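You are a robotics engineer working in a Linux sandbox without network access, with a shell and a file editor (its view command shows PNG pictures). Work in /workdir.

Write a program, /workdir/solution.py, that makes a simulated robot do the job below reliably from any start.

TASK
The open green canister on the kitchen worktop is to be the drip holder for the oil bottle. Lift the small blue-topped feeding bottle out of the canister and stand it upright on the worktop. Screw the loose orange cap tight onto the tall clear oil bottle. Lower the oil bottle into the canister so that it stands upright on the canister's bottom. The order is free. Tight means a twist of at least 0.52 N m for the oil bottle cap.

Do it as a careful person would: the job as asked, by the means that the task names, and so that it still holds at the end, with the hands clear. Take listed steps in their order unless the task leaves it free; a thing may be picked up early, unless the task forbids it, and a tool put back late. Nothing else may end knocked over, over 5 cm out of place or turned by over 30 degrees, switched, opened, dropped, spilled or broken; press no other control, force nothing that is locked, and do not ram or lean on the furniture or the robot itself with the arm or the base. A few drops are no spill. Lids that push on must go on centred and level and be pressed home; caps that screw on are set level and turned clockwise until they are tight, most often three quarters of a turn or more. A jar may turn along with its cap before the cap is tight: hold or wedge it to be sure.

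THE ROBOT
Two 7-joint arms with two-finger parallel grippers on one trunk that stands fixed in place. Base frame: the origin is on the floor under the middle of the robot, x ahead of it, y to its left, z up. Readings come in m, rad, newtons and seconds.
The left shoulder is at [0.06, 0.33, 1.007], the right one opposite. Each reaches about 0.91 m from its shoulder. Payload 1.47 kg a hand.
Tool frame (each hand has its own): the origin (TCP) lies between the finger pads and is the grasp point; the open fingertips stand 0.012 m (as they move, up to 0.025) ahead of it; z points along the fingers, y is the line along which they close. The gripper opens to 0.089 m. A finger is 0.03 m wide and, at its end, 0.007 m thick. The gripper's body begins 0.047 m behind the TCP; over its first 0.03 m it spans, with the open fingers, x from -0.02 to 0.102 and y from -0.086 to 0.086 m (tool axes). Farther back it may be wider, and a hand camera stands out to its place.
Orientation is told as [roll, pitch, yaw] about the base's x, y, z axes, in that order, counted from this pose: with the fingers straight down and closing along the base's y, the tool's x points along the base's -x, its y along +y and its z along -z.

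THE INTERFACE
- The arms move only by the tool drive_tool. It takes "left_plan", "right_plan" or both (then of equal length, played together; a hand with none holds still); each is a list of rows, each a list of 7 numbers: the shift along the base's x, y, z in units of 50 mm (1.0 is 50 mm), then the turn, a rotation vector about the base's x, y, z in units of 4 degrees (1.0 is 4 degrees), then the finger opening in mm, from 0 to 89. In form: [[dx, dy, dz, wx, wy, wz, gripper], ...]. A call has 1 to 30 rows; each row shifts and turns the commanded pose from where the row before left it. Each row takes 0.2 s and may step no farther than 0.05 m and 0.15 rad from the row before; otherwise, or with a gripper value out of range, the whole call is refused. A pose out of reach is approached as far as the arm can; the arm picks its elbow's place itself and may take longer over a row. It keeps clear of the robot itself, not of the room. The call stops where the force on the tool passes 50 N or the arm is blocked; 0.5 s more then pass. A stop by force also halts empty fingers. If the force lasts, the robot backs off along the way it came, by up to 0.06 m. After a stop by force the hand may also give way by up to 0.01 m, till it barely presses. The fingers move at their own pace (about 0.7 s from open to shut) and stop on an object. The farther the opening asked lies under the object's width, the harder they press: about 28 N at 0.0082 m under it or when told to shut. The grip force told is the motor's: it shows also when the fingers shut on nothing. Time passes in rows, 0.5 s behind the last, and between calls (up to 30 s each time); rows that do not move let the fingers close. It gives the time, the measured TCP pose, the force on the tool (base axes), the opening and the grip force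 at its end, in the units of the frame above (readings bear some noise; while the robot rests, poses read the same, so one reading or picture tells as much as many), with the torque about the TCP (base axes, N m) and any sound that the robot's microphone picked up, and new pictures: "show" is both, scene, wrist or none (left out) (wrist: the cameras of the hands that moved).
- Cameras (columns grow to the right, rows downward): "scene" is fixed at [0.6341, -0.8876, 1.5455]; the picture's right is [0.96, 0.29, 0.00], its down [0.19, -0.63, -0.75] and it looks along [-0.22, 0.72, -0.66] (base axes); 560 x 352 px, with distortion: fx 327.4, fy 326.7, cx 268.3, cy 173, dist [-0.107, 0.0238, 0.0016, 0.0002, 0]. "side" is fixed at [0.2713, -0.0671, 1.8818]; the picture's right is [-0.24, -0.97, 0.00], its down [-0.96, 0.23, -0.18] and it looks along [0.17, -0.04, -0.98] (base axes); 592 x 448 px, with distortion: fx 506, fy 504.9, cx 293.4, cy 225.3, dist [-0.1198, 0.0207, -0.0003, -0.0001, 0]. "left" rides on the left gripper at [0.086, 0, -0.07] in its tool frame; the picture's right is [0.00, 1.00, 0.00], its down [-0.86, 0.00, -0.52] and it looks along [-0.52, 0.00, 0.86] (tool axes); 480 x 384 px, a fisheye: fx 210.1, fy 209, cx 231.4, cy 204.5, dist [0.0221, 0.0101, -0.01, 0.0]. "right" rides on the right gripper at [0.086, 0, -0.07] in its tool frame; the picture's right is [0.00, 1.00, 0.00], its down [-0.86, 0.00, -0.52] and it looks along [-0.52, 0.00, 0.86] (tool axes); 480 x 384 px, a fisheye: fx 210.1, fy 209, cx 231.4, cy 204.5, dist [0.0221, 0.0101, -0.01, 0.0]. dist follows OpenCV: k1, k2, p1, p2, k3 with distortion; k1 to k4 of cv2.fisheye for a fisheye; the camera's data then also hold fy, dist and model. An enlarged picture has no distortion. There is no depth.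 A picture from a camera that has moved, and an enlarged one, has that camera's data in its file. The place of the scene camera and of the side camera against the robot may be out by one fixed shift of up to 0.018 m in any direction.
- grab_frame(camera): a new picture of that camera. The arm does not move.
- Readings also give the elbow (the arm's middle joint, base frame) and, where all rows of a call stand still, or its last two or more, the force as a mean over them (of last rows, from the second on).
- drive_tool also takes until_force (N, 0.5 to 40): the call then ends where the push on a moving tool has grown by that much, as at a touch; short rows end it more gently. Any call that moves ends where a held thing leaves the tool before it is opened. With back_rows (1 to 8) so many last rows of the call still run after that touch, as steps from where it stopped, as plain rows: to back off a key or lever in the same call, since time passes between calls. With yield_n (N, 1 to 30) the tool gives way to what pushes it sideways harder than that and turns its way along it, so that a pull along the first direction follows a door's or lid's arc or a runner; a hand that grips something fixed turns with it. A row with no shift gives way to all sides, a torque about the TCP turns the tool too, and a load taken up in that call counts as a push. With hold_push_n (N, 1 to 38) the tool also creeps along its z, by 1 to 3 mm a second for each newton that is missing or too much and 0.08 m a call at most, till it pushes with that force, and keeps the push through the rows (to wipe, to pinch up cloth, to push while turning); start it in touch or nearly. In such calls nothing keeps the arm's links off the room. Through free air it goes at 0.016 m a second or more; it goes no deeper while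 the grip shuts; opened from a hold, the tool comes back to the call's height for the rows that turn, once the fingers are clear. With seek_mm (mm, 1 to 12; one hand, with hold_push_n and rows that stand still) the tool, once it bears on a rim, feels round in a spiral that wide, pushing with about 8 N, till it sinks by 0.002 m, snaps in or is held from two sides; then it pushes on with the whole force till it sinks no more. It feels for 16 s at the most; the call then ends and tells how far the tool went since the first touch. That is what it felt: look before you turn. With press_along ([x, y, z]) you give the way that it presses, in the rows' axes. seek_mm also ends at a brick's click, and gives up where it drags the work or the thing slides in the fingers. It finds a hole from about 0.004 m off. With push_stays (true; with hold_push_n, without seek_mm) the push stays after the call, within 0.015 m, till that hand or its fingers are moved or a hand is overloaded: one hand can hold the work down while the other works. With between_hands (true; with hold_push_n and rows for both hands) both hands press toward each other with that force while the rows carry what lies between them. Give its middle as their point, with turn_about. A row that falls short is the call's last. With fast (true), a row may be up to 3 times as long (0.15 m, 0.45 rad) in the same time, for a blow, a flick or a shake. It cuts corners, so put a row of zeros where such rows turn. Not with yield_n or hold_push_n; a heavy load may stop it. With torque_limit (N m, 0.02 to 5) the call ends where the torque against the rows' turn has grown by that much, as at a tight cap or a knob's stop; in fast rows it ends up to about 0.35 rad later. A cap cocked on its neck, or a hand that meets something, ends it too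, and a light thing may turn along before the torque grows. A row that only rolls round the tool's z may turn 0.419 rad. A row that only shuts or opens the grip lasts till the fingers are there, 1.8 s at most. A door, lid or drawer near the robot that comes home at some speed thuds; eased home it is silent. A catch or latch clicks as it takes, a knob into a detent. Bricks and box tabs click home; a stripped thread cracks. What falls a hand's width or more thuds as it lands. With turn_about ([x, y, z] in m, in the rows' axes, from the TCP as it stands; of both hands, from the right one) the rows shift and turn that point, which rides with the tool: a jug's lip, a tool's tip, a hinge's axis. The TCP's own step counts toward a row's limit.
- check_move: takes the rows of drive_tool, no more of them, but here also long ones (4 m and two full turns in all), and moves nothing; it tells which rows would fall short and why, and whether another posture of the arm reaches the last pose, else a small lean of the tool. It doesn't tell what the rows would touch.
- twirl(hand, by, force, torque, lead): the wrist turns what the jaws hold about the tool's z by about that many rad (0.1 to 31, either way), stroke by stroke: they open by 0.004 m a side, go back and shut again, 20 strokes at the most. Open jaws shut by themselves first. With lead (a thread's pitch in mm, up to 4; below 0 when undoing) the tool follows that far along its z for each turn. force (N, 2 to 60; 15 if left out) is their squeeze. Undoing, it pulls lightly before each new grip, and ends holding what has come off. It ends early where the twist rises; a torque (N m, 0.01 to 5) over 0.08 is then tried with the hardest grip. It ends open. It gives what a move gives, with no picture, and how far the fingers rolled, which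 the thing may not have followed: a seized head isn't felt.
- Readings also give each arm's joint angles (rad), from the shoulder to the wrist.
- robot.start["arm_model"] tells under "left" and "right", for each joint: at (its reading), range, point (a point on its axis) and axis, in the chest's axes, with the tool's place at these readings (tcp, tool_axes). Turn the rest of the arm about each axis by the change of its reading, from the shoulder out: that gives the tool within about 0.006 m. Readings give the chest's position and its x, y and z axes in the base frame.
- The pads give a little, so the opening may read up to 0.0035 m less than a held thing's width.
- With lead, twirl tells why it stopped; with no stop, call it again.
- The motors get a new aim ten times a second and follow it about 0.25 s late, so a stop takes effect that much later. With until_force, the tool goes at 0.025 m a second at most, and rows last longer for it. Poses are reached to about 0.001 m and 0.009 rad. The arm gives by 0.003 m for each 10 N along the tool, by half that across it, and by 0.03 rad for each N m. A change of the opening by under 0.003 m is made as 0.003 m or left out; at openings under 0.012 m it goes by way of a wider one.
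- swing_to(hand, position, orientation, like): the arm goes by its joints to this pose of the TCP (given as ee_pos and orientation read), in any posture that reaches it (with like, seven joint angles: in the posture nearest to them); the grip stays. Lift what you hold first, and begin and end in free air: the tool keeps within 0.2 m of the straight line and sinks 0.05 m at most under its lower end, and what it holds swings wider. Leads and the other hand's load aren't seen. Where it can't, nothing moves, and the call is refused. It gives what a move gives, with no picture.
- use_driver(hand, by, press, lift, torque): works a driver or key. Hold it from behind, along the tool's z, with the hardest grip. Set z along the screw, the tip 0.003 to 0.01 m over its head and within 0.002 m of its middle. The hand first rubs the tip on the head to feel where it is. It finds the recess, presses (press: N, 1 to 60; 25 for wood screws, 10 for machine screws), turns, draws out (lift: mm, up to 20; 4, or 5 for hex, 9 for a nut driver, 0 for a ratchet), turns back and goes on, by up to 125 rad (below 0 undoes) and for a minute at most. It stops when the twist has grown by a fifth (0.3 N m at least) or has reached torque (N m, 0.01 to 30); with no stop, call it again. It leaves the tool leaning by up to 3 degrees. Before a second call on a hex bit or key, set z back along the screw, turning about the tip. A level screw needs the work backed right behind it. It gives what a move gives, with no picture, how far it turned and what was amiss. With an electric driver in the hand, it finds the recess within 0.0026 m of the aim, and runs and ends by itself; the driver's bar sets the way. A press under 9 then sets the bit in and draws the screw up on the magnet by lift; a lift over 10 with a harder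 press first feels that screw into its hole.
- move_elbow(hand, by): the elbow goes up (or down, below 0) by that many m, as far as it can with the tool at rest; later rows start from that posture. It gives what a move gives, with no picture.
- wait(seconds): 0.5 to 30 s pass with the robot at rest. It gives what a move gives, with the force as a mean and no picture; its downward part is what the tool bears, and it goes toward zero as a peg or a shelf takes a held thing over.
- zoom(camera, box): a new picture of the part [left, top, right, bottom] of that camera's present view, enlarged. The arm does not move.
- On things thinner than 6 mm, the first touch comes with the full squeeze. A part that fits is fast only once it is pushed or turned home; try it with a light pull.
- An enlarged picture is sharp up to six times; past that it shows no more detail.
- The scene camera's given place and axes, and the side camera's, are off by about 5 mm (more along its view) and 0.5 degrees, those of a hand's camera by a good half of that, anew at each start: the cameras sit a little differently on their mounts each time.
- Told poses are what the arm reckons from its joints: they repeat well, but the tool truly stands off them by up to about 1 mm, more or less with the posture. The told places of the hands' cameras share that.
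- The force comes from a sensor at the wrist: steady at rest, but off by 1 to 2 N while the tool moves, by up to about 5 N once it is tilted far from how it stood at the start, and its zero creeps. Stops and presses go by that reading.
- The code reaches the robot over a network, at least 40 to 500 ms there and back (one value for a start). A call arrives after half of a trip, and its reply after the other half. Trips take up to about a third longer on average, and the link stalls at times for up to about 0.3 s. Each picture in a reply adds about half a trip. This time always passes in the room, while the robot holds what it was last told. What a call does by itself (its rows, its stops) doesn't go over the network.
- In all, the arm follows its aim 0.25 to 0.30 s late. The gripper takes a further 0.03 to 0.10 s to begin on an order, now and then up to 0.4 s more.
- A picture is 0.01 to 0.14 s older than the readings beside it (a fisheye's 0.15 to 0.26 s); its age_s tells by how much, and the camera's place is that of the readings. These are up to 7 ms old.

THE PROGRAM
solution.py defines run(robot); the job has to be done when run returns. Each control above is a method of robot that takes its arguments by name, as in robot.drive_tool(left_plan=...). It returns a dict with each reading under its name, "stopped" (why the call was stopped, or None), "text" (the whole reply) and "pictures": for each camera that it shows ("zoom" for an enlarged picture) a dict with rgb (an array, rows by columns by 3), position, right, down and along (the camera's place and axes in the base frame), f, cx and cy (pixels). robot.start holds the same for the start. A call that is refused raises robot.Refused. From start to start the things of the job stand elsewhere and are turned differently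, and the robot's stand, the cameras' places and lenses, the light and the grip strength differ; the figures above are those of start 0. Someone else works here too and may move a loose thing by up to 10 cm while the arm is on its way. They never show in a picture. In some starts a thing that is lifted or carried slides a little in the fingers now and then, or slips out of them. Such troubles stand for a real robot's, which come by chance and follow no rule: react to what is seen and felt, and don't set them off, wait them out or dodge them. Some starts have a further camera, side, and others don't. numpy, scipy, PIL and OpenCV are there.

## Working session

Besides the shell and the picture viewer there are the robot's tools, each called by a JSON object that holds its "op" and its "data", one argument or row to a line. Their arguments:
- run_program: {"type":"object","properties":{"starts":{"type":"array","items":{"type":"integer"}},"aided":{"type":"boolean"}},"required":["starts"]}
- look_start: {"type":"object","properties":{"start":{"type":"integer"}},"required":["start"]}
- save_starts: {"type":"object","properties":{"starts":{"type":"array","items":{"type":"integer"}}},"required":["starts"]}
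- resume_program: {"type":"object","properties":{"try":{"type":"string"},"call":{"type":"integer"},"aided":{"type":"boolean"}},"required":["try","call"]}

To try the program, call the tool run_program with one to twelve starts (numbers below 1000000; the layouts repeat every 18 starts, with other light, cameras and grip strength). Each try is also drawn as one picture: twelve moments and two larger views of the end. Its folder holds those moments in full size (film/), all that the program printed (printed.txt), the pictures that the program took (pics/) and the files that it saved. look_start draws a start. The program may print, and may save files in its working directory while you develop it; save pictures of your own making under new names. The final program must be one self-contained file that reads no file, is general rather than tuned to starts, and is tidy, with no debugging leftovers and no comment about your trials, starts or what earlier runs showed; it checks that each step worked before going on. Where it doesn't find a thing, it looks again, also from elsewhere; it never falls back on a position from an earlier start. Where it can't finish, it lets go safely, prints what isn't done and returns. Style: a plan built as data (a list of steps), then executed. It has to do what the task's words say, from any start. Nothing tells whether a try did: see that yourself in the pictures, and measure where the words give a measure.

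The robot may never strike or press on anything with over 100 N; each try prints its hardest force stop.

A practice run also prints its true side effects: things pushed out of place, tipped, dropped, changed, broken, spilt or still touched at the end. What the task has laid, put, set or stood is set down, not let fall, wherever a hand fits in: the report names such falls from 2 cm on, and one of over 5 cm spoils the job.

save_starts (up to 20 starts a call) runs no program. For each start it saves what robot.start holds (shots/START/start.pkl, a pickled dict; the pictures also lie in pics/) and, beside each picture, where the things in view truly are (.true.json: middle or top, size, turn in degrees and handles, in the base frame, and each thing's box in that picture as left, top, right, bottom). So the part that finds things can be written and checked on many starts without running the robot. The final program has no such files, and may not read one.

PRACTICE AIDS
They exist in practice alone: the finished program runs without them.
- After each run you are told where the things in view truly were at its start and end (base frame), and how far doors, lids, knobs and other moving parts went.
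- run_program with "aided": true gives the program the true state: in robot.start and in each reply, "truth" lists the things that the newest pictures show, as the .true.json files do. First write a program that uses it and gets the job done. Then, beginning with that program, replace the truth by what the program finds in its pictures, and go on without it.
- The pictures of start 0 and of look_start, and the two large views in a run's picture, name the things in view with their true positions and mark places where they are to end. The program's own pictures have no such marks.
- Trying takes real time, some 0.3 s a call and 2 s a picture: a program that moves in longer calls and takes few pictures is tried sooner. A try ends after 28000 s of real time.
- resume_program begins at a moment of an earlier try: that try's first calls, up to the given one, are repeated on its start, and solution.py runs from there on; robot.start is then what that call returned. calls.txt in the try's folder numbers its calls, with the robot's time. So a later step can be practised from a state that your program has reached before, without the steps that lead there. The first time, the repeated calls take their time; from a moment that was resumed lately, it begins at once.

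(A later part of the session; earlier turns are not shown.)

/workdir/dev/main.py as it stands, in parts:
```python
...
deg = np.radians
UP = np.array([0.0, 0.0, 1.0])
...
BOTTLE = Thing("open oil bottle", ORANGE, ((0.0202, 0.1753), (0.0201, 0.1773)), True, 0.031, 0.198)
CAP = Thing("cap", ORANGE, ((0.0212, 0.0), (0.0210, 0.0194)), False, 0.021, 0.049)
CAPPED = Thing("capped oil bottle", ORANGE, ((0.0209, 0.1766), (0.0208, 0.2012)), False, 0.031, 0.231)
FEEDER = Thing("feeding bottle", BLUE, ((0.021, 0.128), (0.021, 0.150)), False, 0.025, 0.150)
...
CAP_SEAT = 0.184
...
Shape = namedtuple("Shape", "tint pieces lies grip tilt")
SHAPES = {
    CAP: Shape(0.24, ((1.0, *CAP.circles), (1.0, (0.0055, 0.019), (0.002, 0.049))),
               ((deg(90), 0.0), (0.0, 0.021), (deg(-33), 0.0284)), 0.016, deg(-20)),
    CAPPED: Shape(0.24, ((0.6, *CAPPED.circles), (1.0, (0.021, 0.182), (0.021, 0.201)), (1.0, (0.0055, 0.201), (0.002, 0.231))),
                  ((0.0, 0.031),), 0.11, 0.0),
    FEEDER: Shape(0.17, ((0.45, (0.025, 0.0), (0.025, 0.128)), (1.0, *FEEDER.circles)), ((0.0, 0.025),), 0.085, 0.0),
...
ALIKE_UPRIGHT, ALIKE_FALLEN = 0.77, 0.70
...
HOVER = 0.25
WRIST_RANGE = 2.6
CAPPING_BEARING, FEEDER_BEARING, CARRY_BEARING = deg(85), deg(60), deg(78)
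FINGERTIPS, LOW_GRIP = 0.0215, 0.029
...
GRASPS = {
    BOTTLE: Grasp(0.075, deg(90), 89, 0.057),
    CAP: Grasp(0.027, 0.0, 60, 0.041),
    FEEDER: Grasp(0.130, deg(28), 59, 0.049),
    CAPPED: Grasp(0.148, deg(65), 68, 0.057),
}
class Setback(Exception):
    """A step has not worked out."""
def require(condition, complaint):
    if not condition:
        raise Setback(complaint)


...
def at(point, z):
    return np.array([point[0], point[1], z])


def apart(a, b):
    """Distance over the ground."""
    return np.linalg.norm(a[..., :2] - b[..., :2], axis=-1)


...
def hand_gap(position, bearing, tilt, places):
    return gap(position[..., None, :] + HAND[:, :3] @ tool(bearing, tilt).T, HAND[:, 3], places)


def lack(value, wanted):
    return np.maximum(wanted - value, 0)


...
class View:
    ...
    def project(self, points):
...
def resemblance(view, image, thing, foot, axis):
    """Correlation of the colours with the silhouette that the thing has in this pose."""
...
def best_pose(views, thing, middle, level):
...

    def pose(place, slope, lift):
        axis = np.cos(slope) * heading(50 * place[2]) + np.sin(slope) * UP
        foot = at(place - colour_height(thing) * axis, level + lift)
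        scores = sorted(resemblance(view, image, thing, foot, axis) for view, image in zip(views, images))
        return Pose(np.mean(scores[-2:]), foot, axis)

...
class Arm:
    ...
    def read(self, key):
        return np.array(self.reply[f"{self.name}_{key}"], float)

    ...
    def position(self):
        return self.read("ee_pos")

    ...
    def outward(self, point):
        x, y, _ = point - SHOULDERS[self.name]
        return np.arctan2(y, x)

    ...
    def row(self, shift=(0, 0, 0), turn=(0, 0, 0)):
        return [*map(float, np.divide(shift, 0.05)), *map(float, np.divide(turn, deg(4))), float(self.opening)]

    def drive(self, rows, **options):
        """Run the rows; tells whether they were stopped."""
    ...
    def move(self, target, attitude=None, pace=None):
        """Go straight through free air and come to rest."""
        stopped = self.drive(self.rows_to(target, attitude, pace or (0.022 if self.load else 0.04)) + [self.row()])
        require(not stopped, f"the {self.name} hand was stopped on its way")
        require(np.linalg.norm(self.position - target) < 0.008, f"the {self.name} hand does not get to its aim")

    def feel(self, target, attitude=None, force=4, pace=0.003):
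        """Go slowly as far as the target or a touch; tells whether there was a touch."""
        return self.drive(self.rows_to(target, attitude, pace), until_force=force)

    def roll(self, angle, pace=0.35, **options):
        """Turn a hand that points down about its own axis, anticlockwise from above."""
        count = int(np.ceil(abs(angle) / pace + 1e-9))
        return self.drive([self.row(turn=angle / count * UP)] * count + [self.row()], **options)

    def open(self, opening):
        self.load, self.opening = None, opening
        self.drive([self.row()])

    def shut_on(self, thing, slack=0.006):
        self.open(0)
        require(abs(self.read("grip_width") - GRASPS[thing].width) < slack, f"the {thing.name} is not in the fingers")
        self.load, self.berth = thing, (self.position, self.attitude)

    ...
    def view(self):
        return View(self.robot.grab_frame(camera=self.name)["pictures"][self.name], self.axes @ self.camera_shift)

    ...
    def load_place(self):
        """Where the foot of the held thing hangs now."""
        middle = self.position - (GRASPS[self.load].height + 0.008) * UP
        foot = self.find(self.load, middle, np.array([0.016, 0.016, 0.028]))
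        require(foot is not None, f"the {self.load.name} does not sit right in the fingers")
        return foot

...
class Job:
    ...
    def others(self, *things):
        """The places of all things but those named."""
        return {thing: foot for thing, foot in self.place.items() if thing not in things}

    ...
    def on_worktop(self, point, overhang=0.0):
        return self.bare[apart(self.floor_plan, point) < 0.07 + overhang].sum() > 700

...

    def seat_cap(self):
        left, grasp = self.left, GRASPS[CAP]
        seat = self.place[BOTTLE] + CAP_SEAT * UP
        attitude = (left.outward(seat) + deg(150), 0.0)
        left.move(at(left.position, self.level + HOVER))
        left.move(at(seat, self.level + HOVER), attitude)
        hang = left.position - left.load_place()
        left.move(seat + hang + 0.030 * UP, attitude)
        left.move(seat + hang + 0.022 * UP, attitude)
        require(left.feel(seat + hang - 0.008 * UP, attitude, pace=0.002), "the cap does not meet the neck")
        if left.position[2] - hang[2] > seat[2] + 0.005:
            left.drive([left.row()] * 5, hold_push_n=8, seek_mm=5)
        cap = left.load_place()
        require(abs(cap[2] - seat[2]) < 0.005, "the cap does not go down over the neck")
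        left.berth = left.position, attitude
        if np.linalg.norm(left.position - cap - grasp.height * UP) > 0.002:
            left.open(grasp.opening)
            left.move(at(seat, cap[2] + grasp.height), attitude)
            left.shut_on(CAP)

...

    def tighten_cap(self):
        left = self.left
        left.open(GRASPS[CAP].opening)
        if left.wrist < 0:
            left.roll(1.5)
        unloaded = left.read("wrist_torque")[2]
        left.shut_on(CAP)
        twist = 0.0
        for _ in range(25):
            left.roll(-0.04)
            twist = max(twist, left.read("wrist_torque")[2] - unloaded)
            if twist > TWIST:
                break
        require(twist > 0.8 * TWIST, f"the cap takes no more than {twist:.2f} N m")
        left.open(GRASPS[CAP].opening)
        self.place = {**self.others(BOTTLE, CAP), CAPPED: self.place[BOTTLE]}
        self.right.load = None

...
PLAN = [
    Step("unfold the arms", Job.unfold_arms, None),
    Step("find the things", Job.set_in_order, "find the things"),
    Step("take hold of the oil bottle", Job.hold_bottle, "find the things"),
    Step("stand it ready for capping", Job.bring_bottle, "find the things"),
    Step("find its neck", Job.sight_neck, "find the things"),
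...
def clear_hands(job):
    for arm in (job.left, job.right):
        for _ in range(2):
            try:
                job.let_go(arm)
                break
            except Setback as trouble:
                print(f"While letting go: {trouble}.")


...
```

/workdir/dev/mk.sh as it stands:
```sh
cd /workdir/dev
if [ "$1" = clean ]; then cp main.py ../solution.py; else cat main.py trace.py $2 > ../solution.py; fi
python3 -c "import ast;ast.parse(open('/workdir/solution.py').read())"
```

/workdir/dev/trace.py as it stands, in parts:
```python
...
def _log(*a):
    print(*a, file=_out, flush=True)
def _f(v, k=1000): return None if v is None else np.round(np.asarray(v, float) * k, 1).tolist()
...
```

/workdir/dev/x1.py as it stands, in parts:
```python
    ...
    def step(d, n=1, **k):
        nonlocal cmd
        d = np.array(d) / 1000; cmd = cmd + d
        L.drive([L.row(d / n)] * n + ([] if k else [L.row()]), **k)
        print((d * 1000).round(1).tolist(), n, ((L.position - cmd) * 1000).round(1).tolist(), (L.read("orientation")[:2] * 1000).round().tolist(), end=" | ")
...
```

{"op": "resume_program", "data": {
  "try": "runs/035_start8",
  "call": 156
}}

```text
start 8: the program ran to its end; ended at 363 s after 167 calls; force stops 0; side effects: none; picture: runs/039_start8/film.png
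truly, at the start (base frame, m): feeding bottle middle [0.64, -0.04, 0.879], turned -90.0 degrees; terrazzo worktop top [0.56, -0.23, 0.8], turned -90.0 degrees; oil bottle middle [0.49, -0.138, 0.899], turned -41.0 degrees; canister middle [0.64, -0.04, 0.871], turned -90.0 degrees; oil bottle cap middle [0.47, -0.05, 0.81], turned -90.0 degrees
truly, at the end (base frame, m): feeding bottle middle [0.626, -0.365, 0.875], turned -90.0 degrees; terrazzo worktop top [0.56, -0.23, 0.8], turned -90.0 degrees; oil bottle middle [0.635, -0.036, 0.903], turned -177.0 degrees; canister middle [0.64, -0.04, 0.871], turned -90.0 degrees; oil bottle cap middle [0.635, -0.036, 0.996], turned -145.0 degrees; steel fork middle [0.775, 0.0, 0.889], turned -161.0 degrees
Done.
```

```bash
cd /workdir && cp dev/main.py dev/main_v3e.py && sh dev/mk.sh clean && awk 'length>120{print FILENAME": "FNR": "length}' dev/main.py; (python3 -m pyflakes dev/main.py 2>&1 || true) | head; python3 - <<'EOF'
import re
s=open('/workdir/dev/main.py').read()
for n in re.findall(r'def (\w+)',s)+re.findall(r'^([A-Z_]{3,})\b',s,re.M):
    if len(re.findall(r'\b'+n+r'\b',s))<2: print('unused',n)
EOF
awk 'length>120{print FNR": "$0}' dev/main.py
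```

```text
dev/main.py: 41: 128
dev/main.py: 54: 130
dev/main.py: 242: 123
dev/main.py: 259: 129
dev/main.py: 283: 127
dev/main.py: 456: 121
dev/main.py: 509: 127
dev/main.py: 616: 122
dev/main.py: 659: 127
dev/main.py: 683: 129
dev/main.py: 737: 123
dev/main.py: 769: 124
python3.13: No module named pyflakes
41:     CAPPED: Shape(0.24, ((0.6, *CAPPED.circles), (1.0, (0.021, 0.182), (0.021, 0.201)), (1.0, (0.0055, 0.201), (0.002, 0.231))),
54:     (0.40, -0.34, 0.0), (0.45, -0.16, 0.0), (0.44, 0.05, deg(10)), (0.34, -0.08, deg(20)), (0.54, -0.28, 0.0), (0.38, -0.46, 0.0),
242:             shift = np.linalg.solve(normals.T * weights @ normals + 20 * span * np.eye(3), normals.T @ (weights * offsets))
259:     pieces = [(strength, scale * view.project(np.concatenate([foot + height * axis + radius * ring for radius, height in ends])))
283:         start = max((at(point, yaw / 50) for point, yaw in product(points, sector)), key=lambda place: pose(place, *lie).score)
456:             if not held and sight[2] < -0.11:  # from far above, the known height tells the distance better than the size
509:             return self.on_worktop(foot) and (thing not in SHAPES or resemblance(view, image, thing, foot, UP) > ALIKE_UPRIGHT)
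616:         """Where the left hand reaches the oil bottle from above and has room to take the cap, far from the front edge."""
659:                 later_room = np.min([hand_gap(grip, CARRY_BEARING, grasp.tilt, {FEEDER: spots[:, None]}) for grip in later], 0)
683:         heights = [thing.height for thing, foot in self.others(arm.load).items() if apart(way, foot).min() < thing.radius + 0.11]
737:         require(right.feel(spot + (height - 0.025) * UP, attitude, force=3, pace=0.002), f"nothing bears the {thing.name}")
769:         bearing = max(right.outward(spot) + twists, key=lambda b: hand_gap(spot + LOW_GRIP * UP, b, tilt, self.others(CAP)))
```

```bash
cd /workdir && grep -h -A6 "STEP screw" runs/028_start6[5-8]/out.txt | grep " l n\|FIND" | cut -c1-175; python3 - <<'EOF'
p='dev/main.py'
s=open(p).read()
def rep(a,b):
    global s
    assert s.count(a)==1,a
    s=s.replace(a,b)
# ---- long lines
rep('''    CAPPED: Shape(0.24, ((0.6, *CAPPED.circles), (1.0, (0.021, 0.182), (0.021, 0.201)), (1.0, (0.0055, 0.201), (0.002, 0.231))),
                  ((0.0, 0.031),), 0.11, 0.0),
''','''    CAPPED: Shape(0.24, ((0.6, *CAPPED.circles), (1.0, (0.021, 0.182), (0.021, 0.201)),
                         (1.0, (0.0055, 0.201), (0.002, 0.231))), ((0.0, 0.031),), 0.11, 0.0),
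''')
rep('''    (0.40, -0.34, 0.0), (0.45, -0.16, 0.0), (0.44, 0.05, deg(10)), (0.34, -0.08, deg(20)), (0.54, -0.28, 0.0), (0.38, -0.46, 0.0),
''','''    (0.40, -0.34, 0.0), (0.45, -0.16, 0.0), (0.44, 0.05, deg(10)),
    (0.34, -0.08, deg(20)), (0.54, -0.28, 0.0), (0.38, -0.46, 0.0),
''')
rep('''            shift = np.linalg.solve(normals.T * weights @ normals + 20 * span * np.eye(3), normals.T @ (weights * offsets))
''','''            weighted = normals.T * weights
            shift = np.linalg.solve(weighted @ normals + 20 * span * np.eye(3), weighted @ offsets)
''')
rep('''    pieces = [(strength, scale * view.project(np.concatenate([foot + height * axis + radius * ring for radius, height in ends])))
              for strength, *ends in SHAPES[thing].pieces]
''','''    pieces = [(strength, scale * view.project(np.concatenate([foot + h * axis + r * ring for r, h in ends])))
              for strength, *ends in SHAPES[thing].pieces]
''')
rep('''        start = max((at(point, yaw / 50) for point, yaw in product(points, sector)), key=lambda place: pose(place, *lie).score)
''','''        starts = [at(point, yaw / 50) for point, yaw in product(points, sector)]
        start = max(starts, key=lambda place: pose(place, *lie).score)
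''')
rep('''    def pose(place, slope, lift):
''','''    def pose(place, slope, lift):
        """`place` holds x, y and a fiftieth of the yaw, so that all three are of like scale."""
''')
rep('''            if not held and sight[2] < -0.11:  # from far above, the known height tells the distance better than the size
''','''            if not held and sight[2] < -0.11:  # from far above, the known height tells the distance best
''')
rep('''            return self.on_worktop(foot) and (thing not in SHAPES or resemblance(view, image, thing, foot, UP) > ALIKE_UPRIGHT)
''','''            alike = thing not in SHAPES or resemblance(view, image, thing, foot, UP) > ALIKE_UPRIGHT
            return alike and self.on_worktop(foot)
''')
rep('"""Where the left hand reaches the oil bottle from above and has room to take the cap, far from the front edge."""',
    '"""Where the left hand reaches the oil bottle from above and has room to take the cap, well off the edge."""')
rep('''                later_room = np.min([hand_gap(grip, CARRY_BEARING, grasp.tilt, {FEEDER: spots[:, None]}) for grip in later], 0)
                total += 2 * lack(later_room, 0.04)
''','''                later_room = [hand_gap(grip, CARRY_BEARING, grasp.tilt, {FEEDER: spots[:, None]}) for grip in later]
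                total += 2 * lack(np.min(later_room, 0), 0.04)
''')
rep('''        heights = [thing.height for thing, foot in self.others(arm.load).items() if apart(way, foot).min() < thing.radius + 0.11]
''','''        heights = [thing.height for thing, foot in self.others(arm.load).items()
                   if apart(way, foot).min() < thing.radius + 0.11]
''')
rep('''        require(right.feel(spot + (height - 0.025) * UP, attitude, force=3, pace=0.002), f"nothing bears the {thing.name}")
''','''        touched = right.feel(spot + (height - 0.025) * UP, attitude, force=3, pace=0.002)
        require(touched, f"nothing bears the {thing.name}")
''')
rep('''        bearing = max(right.outward(spot) + twists, key=lambda b: hand_gap(spot + LOW_GRIP * UP, b, tilt, self.others(CAP)))
''','''        bearing = max(right.outward(spot) + twists,
                      key=lambda choice: hand_gap(spot + LOW_GRIP * UP, choice, tilt, self.others(CAP)))
''')
# ---- seating and screwing
a=s.index('    def seat_cap(self):'); b=s.index('    def tighten_cap(self):')
s=s[:a]+'''    def lower_cap(self, seat, attitude):
        left = self.left
        left.move(at(left.position, self.level + HOVER))
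        left.move(at(seat, self.level + HOVER), attitude)
        hang = left.position - left.load_place()
        left.move(seat + hang + 0.030 * UP, attitude)
        left.move(seat + hang + 0.022 * UP, attitude)
        require(left.feel(seat + hang - 0.008 * UP, attitude, pace=0.002), "the cap does not meet the neck")
        if left.position[2] - hang[2] > seat[2] + 0.005:
            left.drive([left.row()] * 5, hold_push_n=8, seek_mm=5)

    def regrip_cap(self, foot, attitude):
        left, grasp = self.left, GRASPS[CAP]
        left.open(grasp.opening)
        require(not left.feel(foot + grasp.height * UP, attitude), "the hand meets something at the neck")
        left.shut_on(CAP)

    def seat_cap(self):
        left = self.left
        seat = self.place[BOTTLE] + CAP_SEAT * UP
        attitude = (left.outward(seat) + deg(150), 0.0)
        try:
            self.lower_cap(seat, attitude)
        except Setback:
            if left.load or apart(left.position, seat) > 0.015:
                raise
            self.regrip_cap(seat, attitude)  # a cap that slips out over the neck may have dropped onto it
        cap = left.load_place()
        require(abs(cap[2] - seat[2]) < 0.005, "the cap does not go down over the neck")
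        if np.linalg.norm(left.position - cap - GRASPS[CAP].height * UP) > 0.002:
            self.regrip_cap(at(seat, cap[2]), attitude)

    def screw_cap(self):
        """Run the cap down its thread; if it jams or stays high, turn it back for a fresh start."""
        left, turned = self.left, 0.0
        for _ in range(4):
            if left.wrist < -WRIST_RANGE + 0.5 or not left.load:
                left.open(GRASPS[CAP].opening)
                left.roll(WRIST_RANGE - left.wrist)
                left.shut_on(CAP)
            left.berth, start = (left.position, left.attitude), left.wrist
            stopped = left.roll(-WRIST_RANGE - start, pace=0.2, hold_push_n=5, torque_limit=0.2)
            turned += start - left.wrist
            if stopped:
                break
        if not (stopped and turned > 2 and left.load_place()[2] < self.level + CAP_SEAT + 0.002):
            left.roll(start - left.wrist, pace=0.2, hold_push_n=3)
            raise Setback("the cap does not run down its thread")

'''+s[b:]
rep('''            except Setback as trouble:
                print(f"While letting go: {trouble}.")''','''            except (Setback, arm.robot.Refused) as trouble:
                print(f"While letting go: {trouble}.")''')
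open(p,'w').write(s)
EOF
awk 'length>120{print FNR": "$0}' dev/main.py
cat > dev/neck.py <<'EOF'
# ---- practice only: let the cap go just above the neck; make the first screw check fail
_nst = dict(step=None, drop=True, lie=True)
_mv3, _lp3 = Arm.move, Arm.load_place
def _m3(self, target, *a, **k):
    _mv3(self, target, *a, **k)
    if _nst["step"] == "set the cap on the neck" and _nst["drop"] and self.load and 1.02 < target[2] < 1.037:
        _nst["drop"] = False
        self.reply = self.robot.drive_tool(left_plan=[[0, 0, 0, 0, 0, 0, 50.0]] * 4)
        _log("  DROP over the neck", _f(self.position))
        self.drive([self.row()])
def _l3(self):
    f = _lp3(self)
    if _nst["step"] == "screw the cap down" and _nst["lie"]:
        _nst["lie"] = False
        return f + 0.01 * UP
    return f
Arm.move, Arm.load_place = _m3, _l3
def _wrap4(step):
    def act(job):
        _nst["step"] = step.name
        step.action(job)
    return step._replace(action=act)
PLAN[:] = [_wrap4(s) for s in PLAN]
PLAN[:] = PLAN[:10]
EOF
sh dev/mk.sh dev neck.py
```

```text
  t103.7 l n28 {'hold_push_n': 5, 'torque_limit': 0.2} [493.1, -164.6, 1004.1] att [-153.2, -1.1] F [0.5, 2.8, 0.5] Mz -0.52 w 40.8 j7 -1.64 STOP stopped in row 25 (left hand)
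    FIND l cap [491.5, -166.5, 980.5] rel [2.7, -0.9, 23.6]
  t105.5 l n1  [493.0, -164.9, 1004.1] att [-152.1, -1.1] F [0.4, 0.3, -0.4] Mz -0.01 w 60.0 j7 -1.63  
  t99.7 l n28 {'hold_push_n': 5, 'torque_limit': 0.2} [429.9, -191.1, 1008.3] att [-154.8, 0.0] F [0.2, 1.1, 0.1] Mz -0.43 w 41.7 j7 -1.55 STOP stopped in row 24 (left hand): 
    FIND l cap [429.8, -192.6, 981.0] rel [0.8, -1.2, 27.3]
  t101.9 l n1  [429.9, -191.2, 1008.3] att [-154.1, 0.0] F [-0.1, 0.1, 0.1] Mz 0.00 w 59.6 j7 -1.54  
  t76.0 l n28 {'hold_push_n': 5, 'torque_limit': 0.2} [500.3, -142.7, 1009.1] att [-148.1, -0.1] F [-0.4, 2.0, 0.9] Mz -0.46 w 41.2 j7 -1.59 STOP stopped in row 25 (left hand)
    FIND l cap [501.8, -143.2, 981.0] rel [-1.0, -1.3, 28.1]
  t77.3 l n1  [500.3, -142.9, 1009.1] att [-147.4, 0.0] F [0.2, 0.1, 0.3] Mz 0.00 w 60.5 j7 -1.58  
  t99.2 l n28 {'hold_push_n': 5, 'torque_limit': 0.2} [410.4, -205.2, 1008.2] att [-157.5, -0.2] F [-0.2, -0.7, 0.5] Mz -0.40 w 41.6 j7 -1.55 STOP stopped in row 25 (left hand
    FIND l cap [410.2, -204.7, 981.1] rel [0.0, 0.4, 27.1]
  t100.4 l n1  [410.4, -205.3, 1008.2] att [-156.7, -0.3] F [0.1, 0.0, -0.1] Mz 0.00 w 59.5 j7 -1.54  
```

{"op": "run_program", "data": {
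  "starts": [0,11]
}}

```text
start 0: the program ran to its end; ended at 141 s after 91 calls; force stops 0; side effects: none; picture: runs/040_start0/film.png
truly, at the start (base frame, m): feeding bottle middle [0.59, -0.04, 0.879], turned -90.0 degrees; terrazzo worktop top [0.51, -0.23, 0.8], turned -90.0 degrees; oil bottle middle [0.425, -0.248, 0.899], turned 177.0 degrees; canister middle [0.59, -0.04, 0.871], turned -90.0 degrees; drinking glass middle [0.74, 0.22, 1.291], turned -90.0 degrees; soup bowl middle [0.78, 0.07, 1.272], turned -90.0 degrees; oil bottle cap middle [0.42, -0.05, 0.81], turned -90.0 degrees
truly, at the end (base frame, m): feeding bottle middle [0.59, -0.04, 0.879], turned -90.0 degrees; terrazzo worktop top [0.51, -0.23, 0.8], turned -90.0 degrees; oil bottle middle [0.427, -0.198, 0.899], turned 175.0 degrees; canister middle [0.59, -0.04, 0.871], turned -90.0 degrees; oil bottle cap middle [0.427, -0.198, 0.992], turned 4.0 degrees; drinking glass middle [0.74, 0.22, 1.291], turned -90.0 degrees; egg middle [0.756, -0.335, 0.823], turned 0.0 degrees; egg middle [0.756, -0.289, 0.823], turned -2.0 degrees
Setback in 'screw the cap down': the cap does not run down its thread.
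Done.

start 11: the program ran to its end; ended at 382 s after 330 calls; force stops 0; side effects: none; picture: runs/040_start11/film.png
truly, at the start (base frame, m): feeding bottle middle [0.69, -0.04, 0.879], turned -90.0 degrees; terrazzo worktop top [0.61, -0.23, 0.8], turned -90.0 degrees; oil bottle middle [0.639, -0.329, 0.899], turned -2.0 degrees; canister middle [0.69, -0.04, 0.871], turned -90.0 degrees
truly, at the end (base frame, m): feeding bottle middle [0.69, -0.04, 0.879], turned -90.0 degrees; terrazzo worktop top [0.61, -0.23, 0.8], turned -90.0 degrees; oil bottle middle [0.495, -0.133, 0.899], turned 10.0 degrees; canister middle [0.69, -0.04, 0.871], turned -90.0 degrees; oil bottle cap middle [0.49, -0.13, 1.001], turned -122.0 degrees
truly, parts that move: rice cooker lever slides from 0 (shut) to 18 (open) mm: -0 at the start, -0 to -0 on the way, -0 at the end
Setback in 'set the cap on the neck': the cap does not go down over the neck.
Setback in 'find the things': the cap is not to be seen on the worktop.
Setback in 'find the things': the cap is not to be seen on the worktop.
Setback in 'find the things': the cap is not to be seen on the worktop.
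Setback in 'find the things': the cap is not to be seen on the worktop.
Not done: find the things; take hold of the oil bottle; stand it ready for capping; find its neck; pick up the cap; set the cap on the neck; screw the cap down; tighten the cap; let go of the oil bottle.
```

```bash
cd /workdir && for s in 0 11; do echo == $s; awk '/STEP set the cap/{f=1} /STEP find the things|STEP let go/{if(f)exit} f' runs/040_start$s/out.txt | grep -v "res \[" | sed -E 's/ el \[[^]]*\]//' | cut -c1-165 | head -30; done; ls runs/040_start11/pics | sed -n 50,90p | grep png | tr '\n' ' '
```

```text
== 0
STEP set the cap on the neck
  t81.2 l n12  [420.0, -50.9, 1050.4] att [103.5, 0.1] F [0.2, 0.0, -0.2] Mz 0.00 w 41.5 j7 2.62  
  t83.6 l n8  [427.4, -199.4, 1049.9] att [94.8, -0.0] F [0.3, -1.0, -0.5] Mz 0.00 w 41.5 j7 2.63  
      fit cap guess [427.4, -199.8, 1022.2] -> [427.5, -200.3, 1022.5] q 0.87
    FIND l cap [427.5, -200.3, 1022.5] rel [-0.9, 0.3, 27.4]
  t85.8 l n2  [426.5, -197.8, 1041.5] att [94.8, 0.1] F [0.0, 0.0, -0.8] Mz 0.00 w 41.5 j7 2.63  
  t87.0 l n2  [426.8, -197.7, 1033.0] att [94.8, -0.3] F [0.0, -0.5, -0.4] Mz 0.00 w 41.5 j7 2.63  
  DROP over the neck [427.0, -197.7, 1033.3]
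  t90.3 l n1  [427.3, -197.6, 1033.3] att [94.8, -0.3] F [1.0, -0.2, -0.4] Mz 0.00 w 10.5 j7 2.63  
  t91.8 l n1  [426.8, -197.9, 1033.3] att [94.5, -0.3] F [-0.2, -0.4, -0.6] Mz 0.00 w 60.1 j7 2.62  
  t94.2 l n8 {'until_force': 4} [426.9, -198.6, 1011.0] att [95.0, 0.2] F [-0.1, -0.3, 0.0] Mz 0.00 w 60.1 j7 2.63  
  t96.2 l n1  [427.2, -198.6, 1011.3] att [95.0, 0.2] F [1.4, -0.1, -0.2] Mz -0.01 w 41.5 j7 2.63  
      fit cap guess [426.9, -195.7, 985.0] -> [427.6, -199.8, 983.3] q 0.87
    FIND l cap [427.6, -199.8, 983.3] rel [-1.4, 0.2, 28.0]
  END level 0.8 {'canister': [589.0, -45.1, 800.0], 'feeding bottle': [589.9, -41.7, 804.0], 'open oil bottle': [427.1, -198.7, 800.0], 'cap': [419.8, -51.5, 800.0]}
STEP screw the cap down
  t102.7 l n28 {'hold_push_n': 5, 'torque_limit': 0.2} [426.7, -198.0, 1008.6] att [-155.8, -0.1] F [0.8, 0.1, 0.2] Mz -0.46 w 41.5 j7 -1.56 STOP stopped in row 24 (
      fit cap guess [425.2, -199.6, 981.0] -> [427.4, -197.7, 980.8] q 0.87
    FIND l cap [427.4, -197.7, 980.8] rel [-0.7, 0.0, 27.8]
  t108.8 l n22 {'hold_push_n': 3} [427.1, -198.2, 1011.1] att [85.5, -0.1] F [-0.8, -1.3, 3.1] Mz -0.05 w 41.5 j7 2.45  
EXC Setback('the cap does not run down its thread')
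STEP screw the cap down
  t114.3 l n27 {'hold_push_n': 5, 'torque_limit': 0.2} [427.3, -197.4, 1008.4] att [-155.8, 0.1] F [0.2, 0.6, 0.8] Mz -0.44 w 41.5 j7 -1.58 STOP stopped in row 24 (l
      fit cap guess [424.9, -199.3, 982.1] -> [427.7, -197.3, 980.9] q 0.87
    FIND l cap [427.7, -197.3, 980.9] rel [-0.5, -0.0, 27.5]
  END level 0.8 {'canister': [589.0, -45.1, 800.0], 'feeding bottle': [589.9, -41.7, 804.0], 'open oil bottle': [427.1, -198.7, 800.0], 'cap': [419.8, -51.5, 800.0]}
STEP tighten the cap
  t116.5 l n1  [427.3, -197.6, 1008.4] att [-155.2, -0.0] F [0.0, -0.1, -0.2] Mz 0.00 w 59.5 j7 -1.57  
  t118.5 l n6  [426.9, -197.8, 1008.8] att [-69.3, -0.0] F [0.1, -0.2, -0.5] Mz 0.00 w 59.5 j7 -0.14  
  t120.5 l n1  [427.2, -197.8, 1008.6] att [-69.4, 0.0] F [-0.8, -0.4, -0.6] Mz 0.00 w 41.2 j7 -0.14  
== 11
STEP set the cap on the neck
  t78.4 l n12  [518.9, -49.9, 1049.6] att [110.7, -0.0] F [0.2, -0.1, 0.1] Mz 0.00 w 40.9 j7 2.61  
  t80.3 l n6  [491.8, -148.6, 1049.7] att [102.3, -0.1] F [0.3, 0.2, 0.2] Mz 0.01 w 40.9 j7 2.62  
      fit cap guess [491.6, -148.3, 1023.3] -> [492.3, -150.1, 1022.8] q 0.86
    FIND l cap [492.3, -150.1, 1022.8] rel [-1.5, 0.2, 26.9]
  t82.1 l n2  [492.2, -146.9, 1040.8] att [101.9, 0.2] F [0.4, 0.8, -0.3] Mz 0.01 w 40.9 j7 2.61  
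  t83.3 l n2  [490.8, -147.4, 1032.0] att [101.8, -0.3] F [0.3, 0.0, 0.0] Mz 0.00 w 40.9 j7 2.61  
  DROP over the neck [490.9, -147.4, 1032.2]
  t86.3 l n1  [489.3, -148.0, 1036.0] att [101.8, -0.2] F [-2.9, 1.2, 4.2] Mz -0.09 w 10.4 j7 2.61  
  t88.5 l n1  [489.1, -146.9, 1037.8] att [101.3, -0.2] F [0.2, -0.2, 0.0] Mz 0.01 w 60.0 j7 2.60  
  t91.1 l n9 {'until_force': 4} [493.7, -148.5, 1006.9] att [102.8, -0.0] F [0.2, -0.1, 0.1] Mz 0.01 w 60.0 j7 2.62  
  t96.8 l n1  [490.5, -149.7, 1010.4] att [102.5, -0.2] F [-5.7, -0.1, 4.1] Mz 0.07 w 43.2 j7 2.62  
      fit cap guess [488.9, -148.1, 992.6] -> [489.5, -151.7, 990.3] q 0.78
    FIND l cap [489.5, -151.7, 990.3] rel [-1.7, -1.3, 20.1]
EXC Setback('the cap does not go down over the neck')
    ELBOW [206.9, 164.8, 1207.0] -> [206.9, 164.8, 1207.0] tcp moved [-0.1, -0.3, 0.5] None t 98.5
  t99.4 l n4 {'until_force': 3} [489.6, -149.8, 1011.8] att [102.5, -0.3] F [-0.2, 1.5, 3.3] Mz -0.12 w 43.2 j7 2.62 STOP stopped in row 1 (left hand): the force on 
  t102.1 l n1  [489.5, -149.5, 1016.0] att [102.4, -0.6] F [0.1, 0.0, 0.0] Mz 0.01 w 59.7 j7 2.62  
  t103.5 l n3  [489.7, -149.1, 1050.8] att [102.4, -0.5] F [-0.1, 0.0, 0.0] Mz 0.01 w 59.7 j7 2.62  
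  t104.9 l n3  [468.9, -126.2, 1110.0] att [102.4, -0.5] F [0.3, 0.1, -0.1] Mz 0.00 w 59.7 j7 2.62  
  t110.5 l n24  [340.2, 281.5, 1169.4] att [-49.9, 30.2] F [-0.2, -0.4, -0.1] Mz 0.03 w 59.7 j7 -0.22  
    ELBOW [235.0, -416.1, 1232.0] -> [241.3, -383.9, 1237.0] tcp moved [2.4, -2.1, 0.2] None t 111.8
  t112.9 r n4 {'until_force': 3} [494.0, -150.3, 877.0] att [84.4, 89.6] F [-2.7, 0.6, 1.0] Mz -0.24 w 59.2 j7 -2.74 STOP stopped in row 2 (right hand): the force on
  t114.1 r n1  [495.0, -150.7, 876.7] att [84.4, 89.9] F [-1.5, 1.0, -1.8] Mz -0.23 w 70.8 j7 -2.75  
  t115.5 r n3  [488.2, -220.3, 876.9] att [84.1, 89.8] F [-1.3, 1.0, -1.8] Mz -0.20 w 70.8 j7 -2.75  
  t116.8 r n3  [487.8, -220.2, 917.0] att [84.1, 89.7] F [-1.5, 1.1, -2.0] Mz -0.24 w 70.8 j7 -2.67  
  t118.7 r n6  [483.3, -270.6, 1109.8] att [84.0, 89.9] F [-1.5, 0.9, -1.7] Mz -0.24 w 70.8 j7 -2.24  
  t122.9 r n17  [399.9, -340.5, 1170.3] att [-0.2, 29.8] F [0.6, -0.4, -0.1] Mz 0.05 w 70.8 j7 -0.65  
056_left.png 058_zoom.png 065_left.png 066_zoom.png 070_left.png 071_zoom.png 082_left.png 083_zoom.png 106_right.png 109_right.png 110_right.png 111_zoom.png 112_right.png 113_zoom.png 114_right.png 115_right.png 116_zoom.png 117_right.png 118_right.png 119_zoom.png 120_zoom.png 
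```

```bash
cd /workdir && python3 - <<'EOF'
p='dev/main.py'
s=open(p).read()
a=s.index('    def seat_cap(self):'); b=s.index('    def screw_cap(self):')
s=s[:a]+'''    def seat_cap(self):
        left, berth = self.left, self.left.berth
        seat = self.place[BOTTLE] + CAP_SEAT * UP
        attitude = (left.outward(seat) + deg(150), 0.0)
        for _ in range(3):
            try:
                self.lower_cap(seat, attitude)
            except Setback:
                if left.load or apart(left.position, seat) > 0.015:
                    raise
                self.regrip_cap(seat, attitude)  # a cap that slips out over the neck may have dropped onto it
                left.berth = berth
            cap = left.load_place()
            if abs(cap[2] - seat[2]) < 0.005:
                break
        else:
            raise Setback("the cap does not go down over the neck")
        if np.linalg.norm(left.position - cap - GRASPS[CAP].height * UP) > 0.002:
            self.regrip_cap(at(seat, cap[2]), attitude)

'''+s[b:]
open(p,'w').write(s)
EOF
sed -i 's/_nst = dict(step=None, drop=True, lie=True)/_nst = dict(step=None, drop=True, lie=False)/' dev/neck.py; sh dev/mk.sh dev neck.py
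```

```text
(no output)
```

{"op": "run_program", "data": {
  "starts": [11,5,13]
}}

```text
start 11: the program ran to its end; ended at 142 s after 89 calls; force stops 0; side effects: none; picture: runs/041_start11/film.png
truly, at the start (base frame, m): feeding bottle middle [0.69, -0.04, 0.879], turned -90.0 degrees; terrazzo worktop top [0.61, -0.23, 0.8], turned -90.0 degrees; oil bottle middle [0.639, -0.329, 0.899], turned -2.0 degrees; canister middle [0.69, -0.04, 0.871], turned -90.0 degrees
truly, at the end (base frame, m): feeding bottle middle [0.69, -0.04, 0.879], turned -90.0 degrees; terrazzo worktop top [0.61, -0.23, 0.8], turned -90.0 degrees; oil bottle middle [0.491, -0.149, 0.899], turned 19.0 degrees; canister middle [0.69, -0.04, 0.871], turned -90.0 degrees; oil bottle cap middle [0.491, -0.149, 0.992], turned 0.0 degrees
truly, parts that move: rice cooker lever slides from 0 (shut) to 18 (open) mm: -0 at the start, -0 to -0 on the way, -0 at the end
Done.

start 5: the program ran to its end; ended at 115 s after 87 calls; force stops 0; side effects: none; picture: runs/041_start5/film.png
truly, at the start (base frame, m): feeding bottle middle [0.64, -0.04, 0.879], turned -90.0 degrees; terrazzo worktop top [0.56, -0.23, 0.8], turned -90.0 degrees; oil bottle middle [0.454, -0.419, 0.899], turned -141.0 degrees; canister middle [0.64, -0.04, 0.871], turned -90.0 degrees; oil bottle cap middle [0.47, -0.05, 0.81], turned -90.0 degrees
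truly, at the end (base frame, m): feeding bottle middle [0.64, -0.04, 0.879], turned -90.0 degrees; terrazzo worktop top [0.56, -0.23, 0.8], turned -90.0 degrees; oil bottle middle [0.444, -0.194, 0.899], turned -140.0 degrees; canister middle [0.64, -0.04, 0.871], turned -90.0 degrees; oil bottle cap middle [0.444, -0.194, 0.992], turned -2.0 degrees
truly, parts that move: rice cooker lever slides from 0 (shut) to 18 (open) mm: -0 at the start, -0 to -0 on the way, -0 at the end
Done.

start 13: the program ran to its end; ended at 111 s after 87 calls; force stops 0; side effects: none; picture: runs/041_start13/film.png
truly, at the start (base frame, m): feeding bottle middle [0.64, 0.01, 0.879], turned -90.0 degrees; terrazzo worktop top [0.56, -0.18, 0.8], turned -90.0 degrees; oil bottle middle [0.642, -0.401, 0.899], turned 63.0 degrees; canister middle [0.64, 0.01, 0.871], turned -90.0 degrees; oil bottle cap middle [0.47, 0.0, 0.81], turned -90.0 degrees
truly, at the end (base frame, m): feeding bottle middle [0.64, 0.01, 0.879], turned -90.0 degrees; terrazzo worktop top [0.56, -0.18, 0.8], turned -90.0 degrees; oil bottle middle [0.5, -0.144, 0.899], turned 83.0 degrees; canister middle [0.64, 0.01, 0.871], turned -90.0 degrees; oil bottle cap middle [0.5, -0.144, 0.992], turned 3.0 degrees; egg middle [0.806, -0.285, 0.823], turned 0.0 degrees; egg middle [0.806, -0.239, 0.823], turned -2.0 degrees; egg middle [0.807, -0.193, 0.823], turned -5.0 degrees; egg dish middle [0.8, -0.24, 0.816], turned -90.0 degrees
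truly, parts that move: rice cooker lid turns from 0 (shut) to 88 (open) degrees: -0 at the start, -0 to -0 on the way, -0 at the end; rice cooker lever slides from 0 (shut) to 18 (open) mm: -0 at the start, -0 to -0 on the way, -0 at the end
Done.
```

```bash
cd /workdir && cp dev/main.py dev/main_v4.py && sh dev/mk.sh clean && cmp solution.py dev/main.py && md5sum solution.py && grep -n "open(\|import " solution.py | grep -v "\.open("
```

```text
00922764a76b04046b2d5b64936bc683  solution.py
7:from collections import namedtuple
8:from itertools import product
10:import cv2
11:import numpy as np
12:from scipy.optimize import minimize
13:from scipy.spatial.transform import Rotation
409:    def open(self, opening):
```

{"op": "run_program", "data": {
  "starts": [77]
}}

```text
start 77: the program ran to its end; ended at 201 s after 178 calls; force stops 0; side effects: none; picture: runs/042_start77/film.png
truly, at the start (base frame, m): feeding bottle middle [0.64, -0.04, 0.879], turned -90.0 degrees; terrazzo worktop top [0.56, -0.23, 0.8], turned -90.0 degrees; oil bottle middle [0.454, -0.419, 0.899], turned -141.0 degrees; canister middle [0.64, -0.04, 0.871], turned -90.0 degrees; oil bottle cap middle [0.47, -0.05, 0.81], turned -90.0 degrees
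truly, at the end (base frame, m): feeding bottle middle [0.62, -0.359, 0.875], turned -90.0 degrees; terrazzo worktop top [0.56, -0.23, 0.8], turned -90.0 degrees; oil bottle middle [0.642, -0.036, 0.903], turned -140.0 degrees; canister middle [0.64, -0.04, 0.871], turned -90.0 degrees; oil bottle cap middle [0.642, -0.036, 0.996], turned -3.0 degrees
truly, parts that move: rice cooker lever slides from 0 (shut) to 18 (open) mm: -0 at the start, -0 to -0 on the way, -0 at the end
Done.
```

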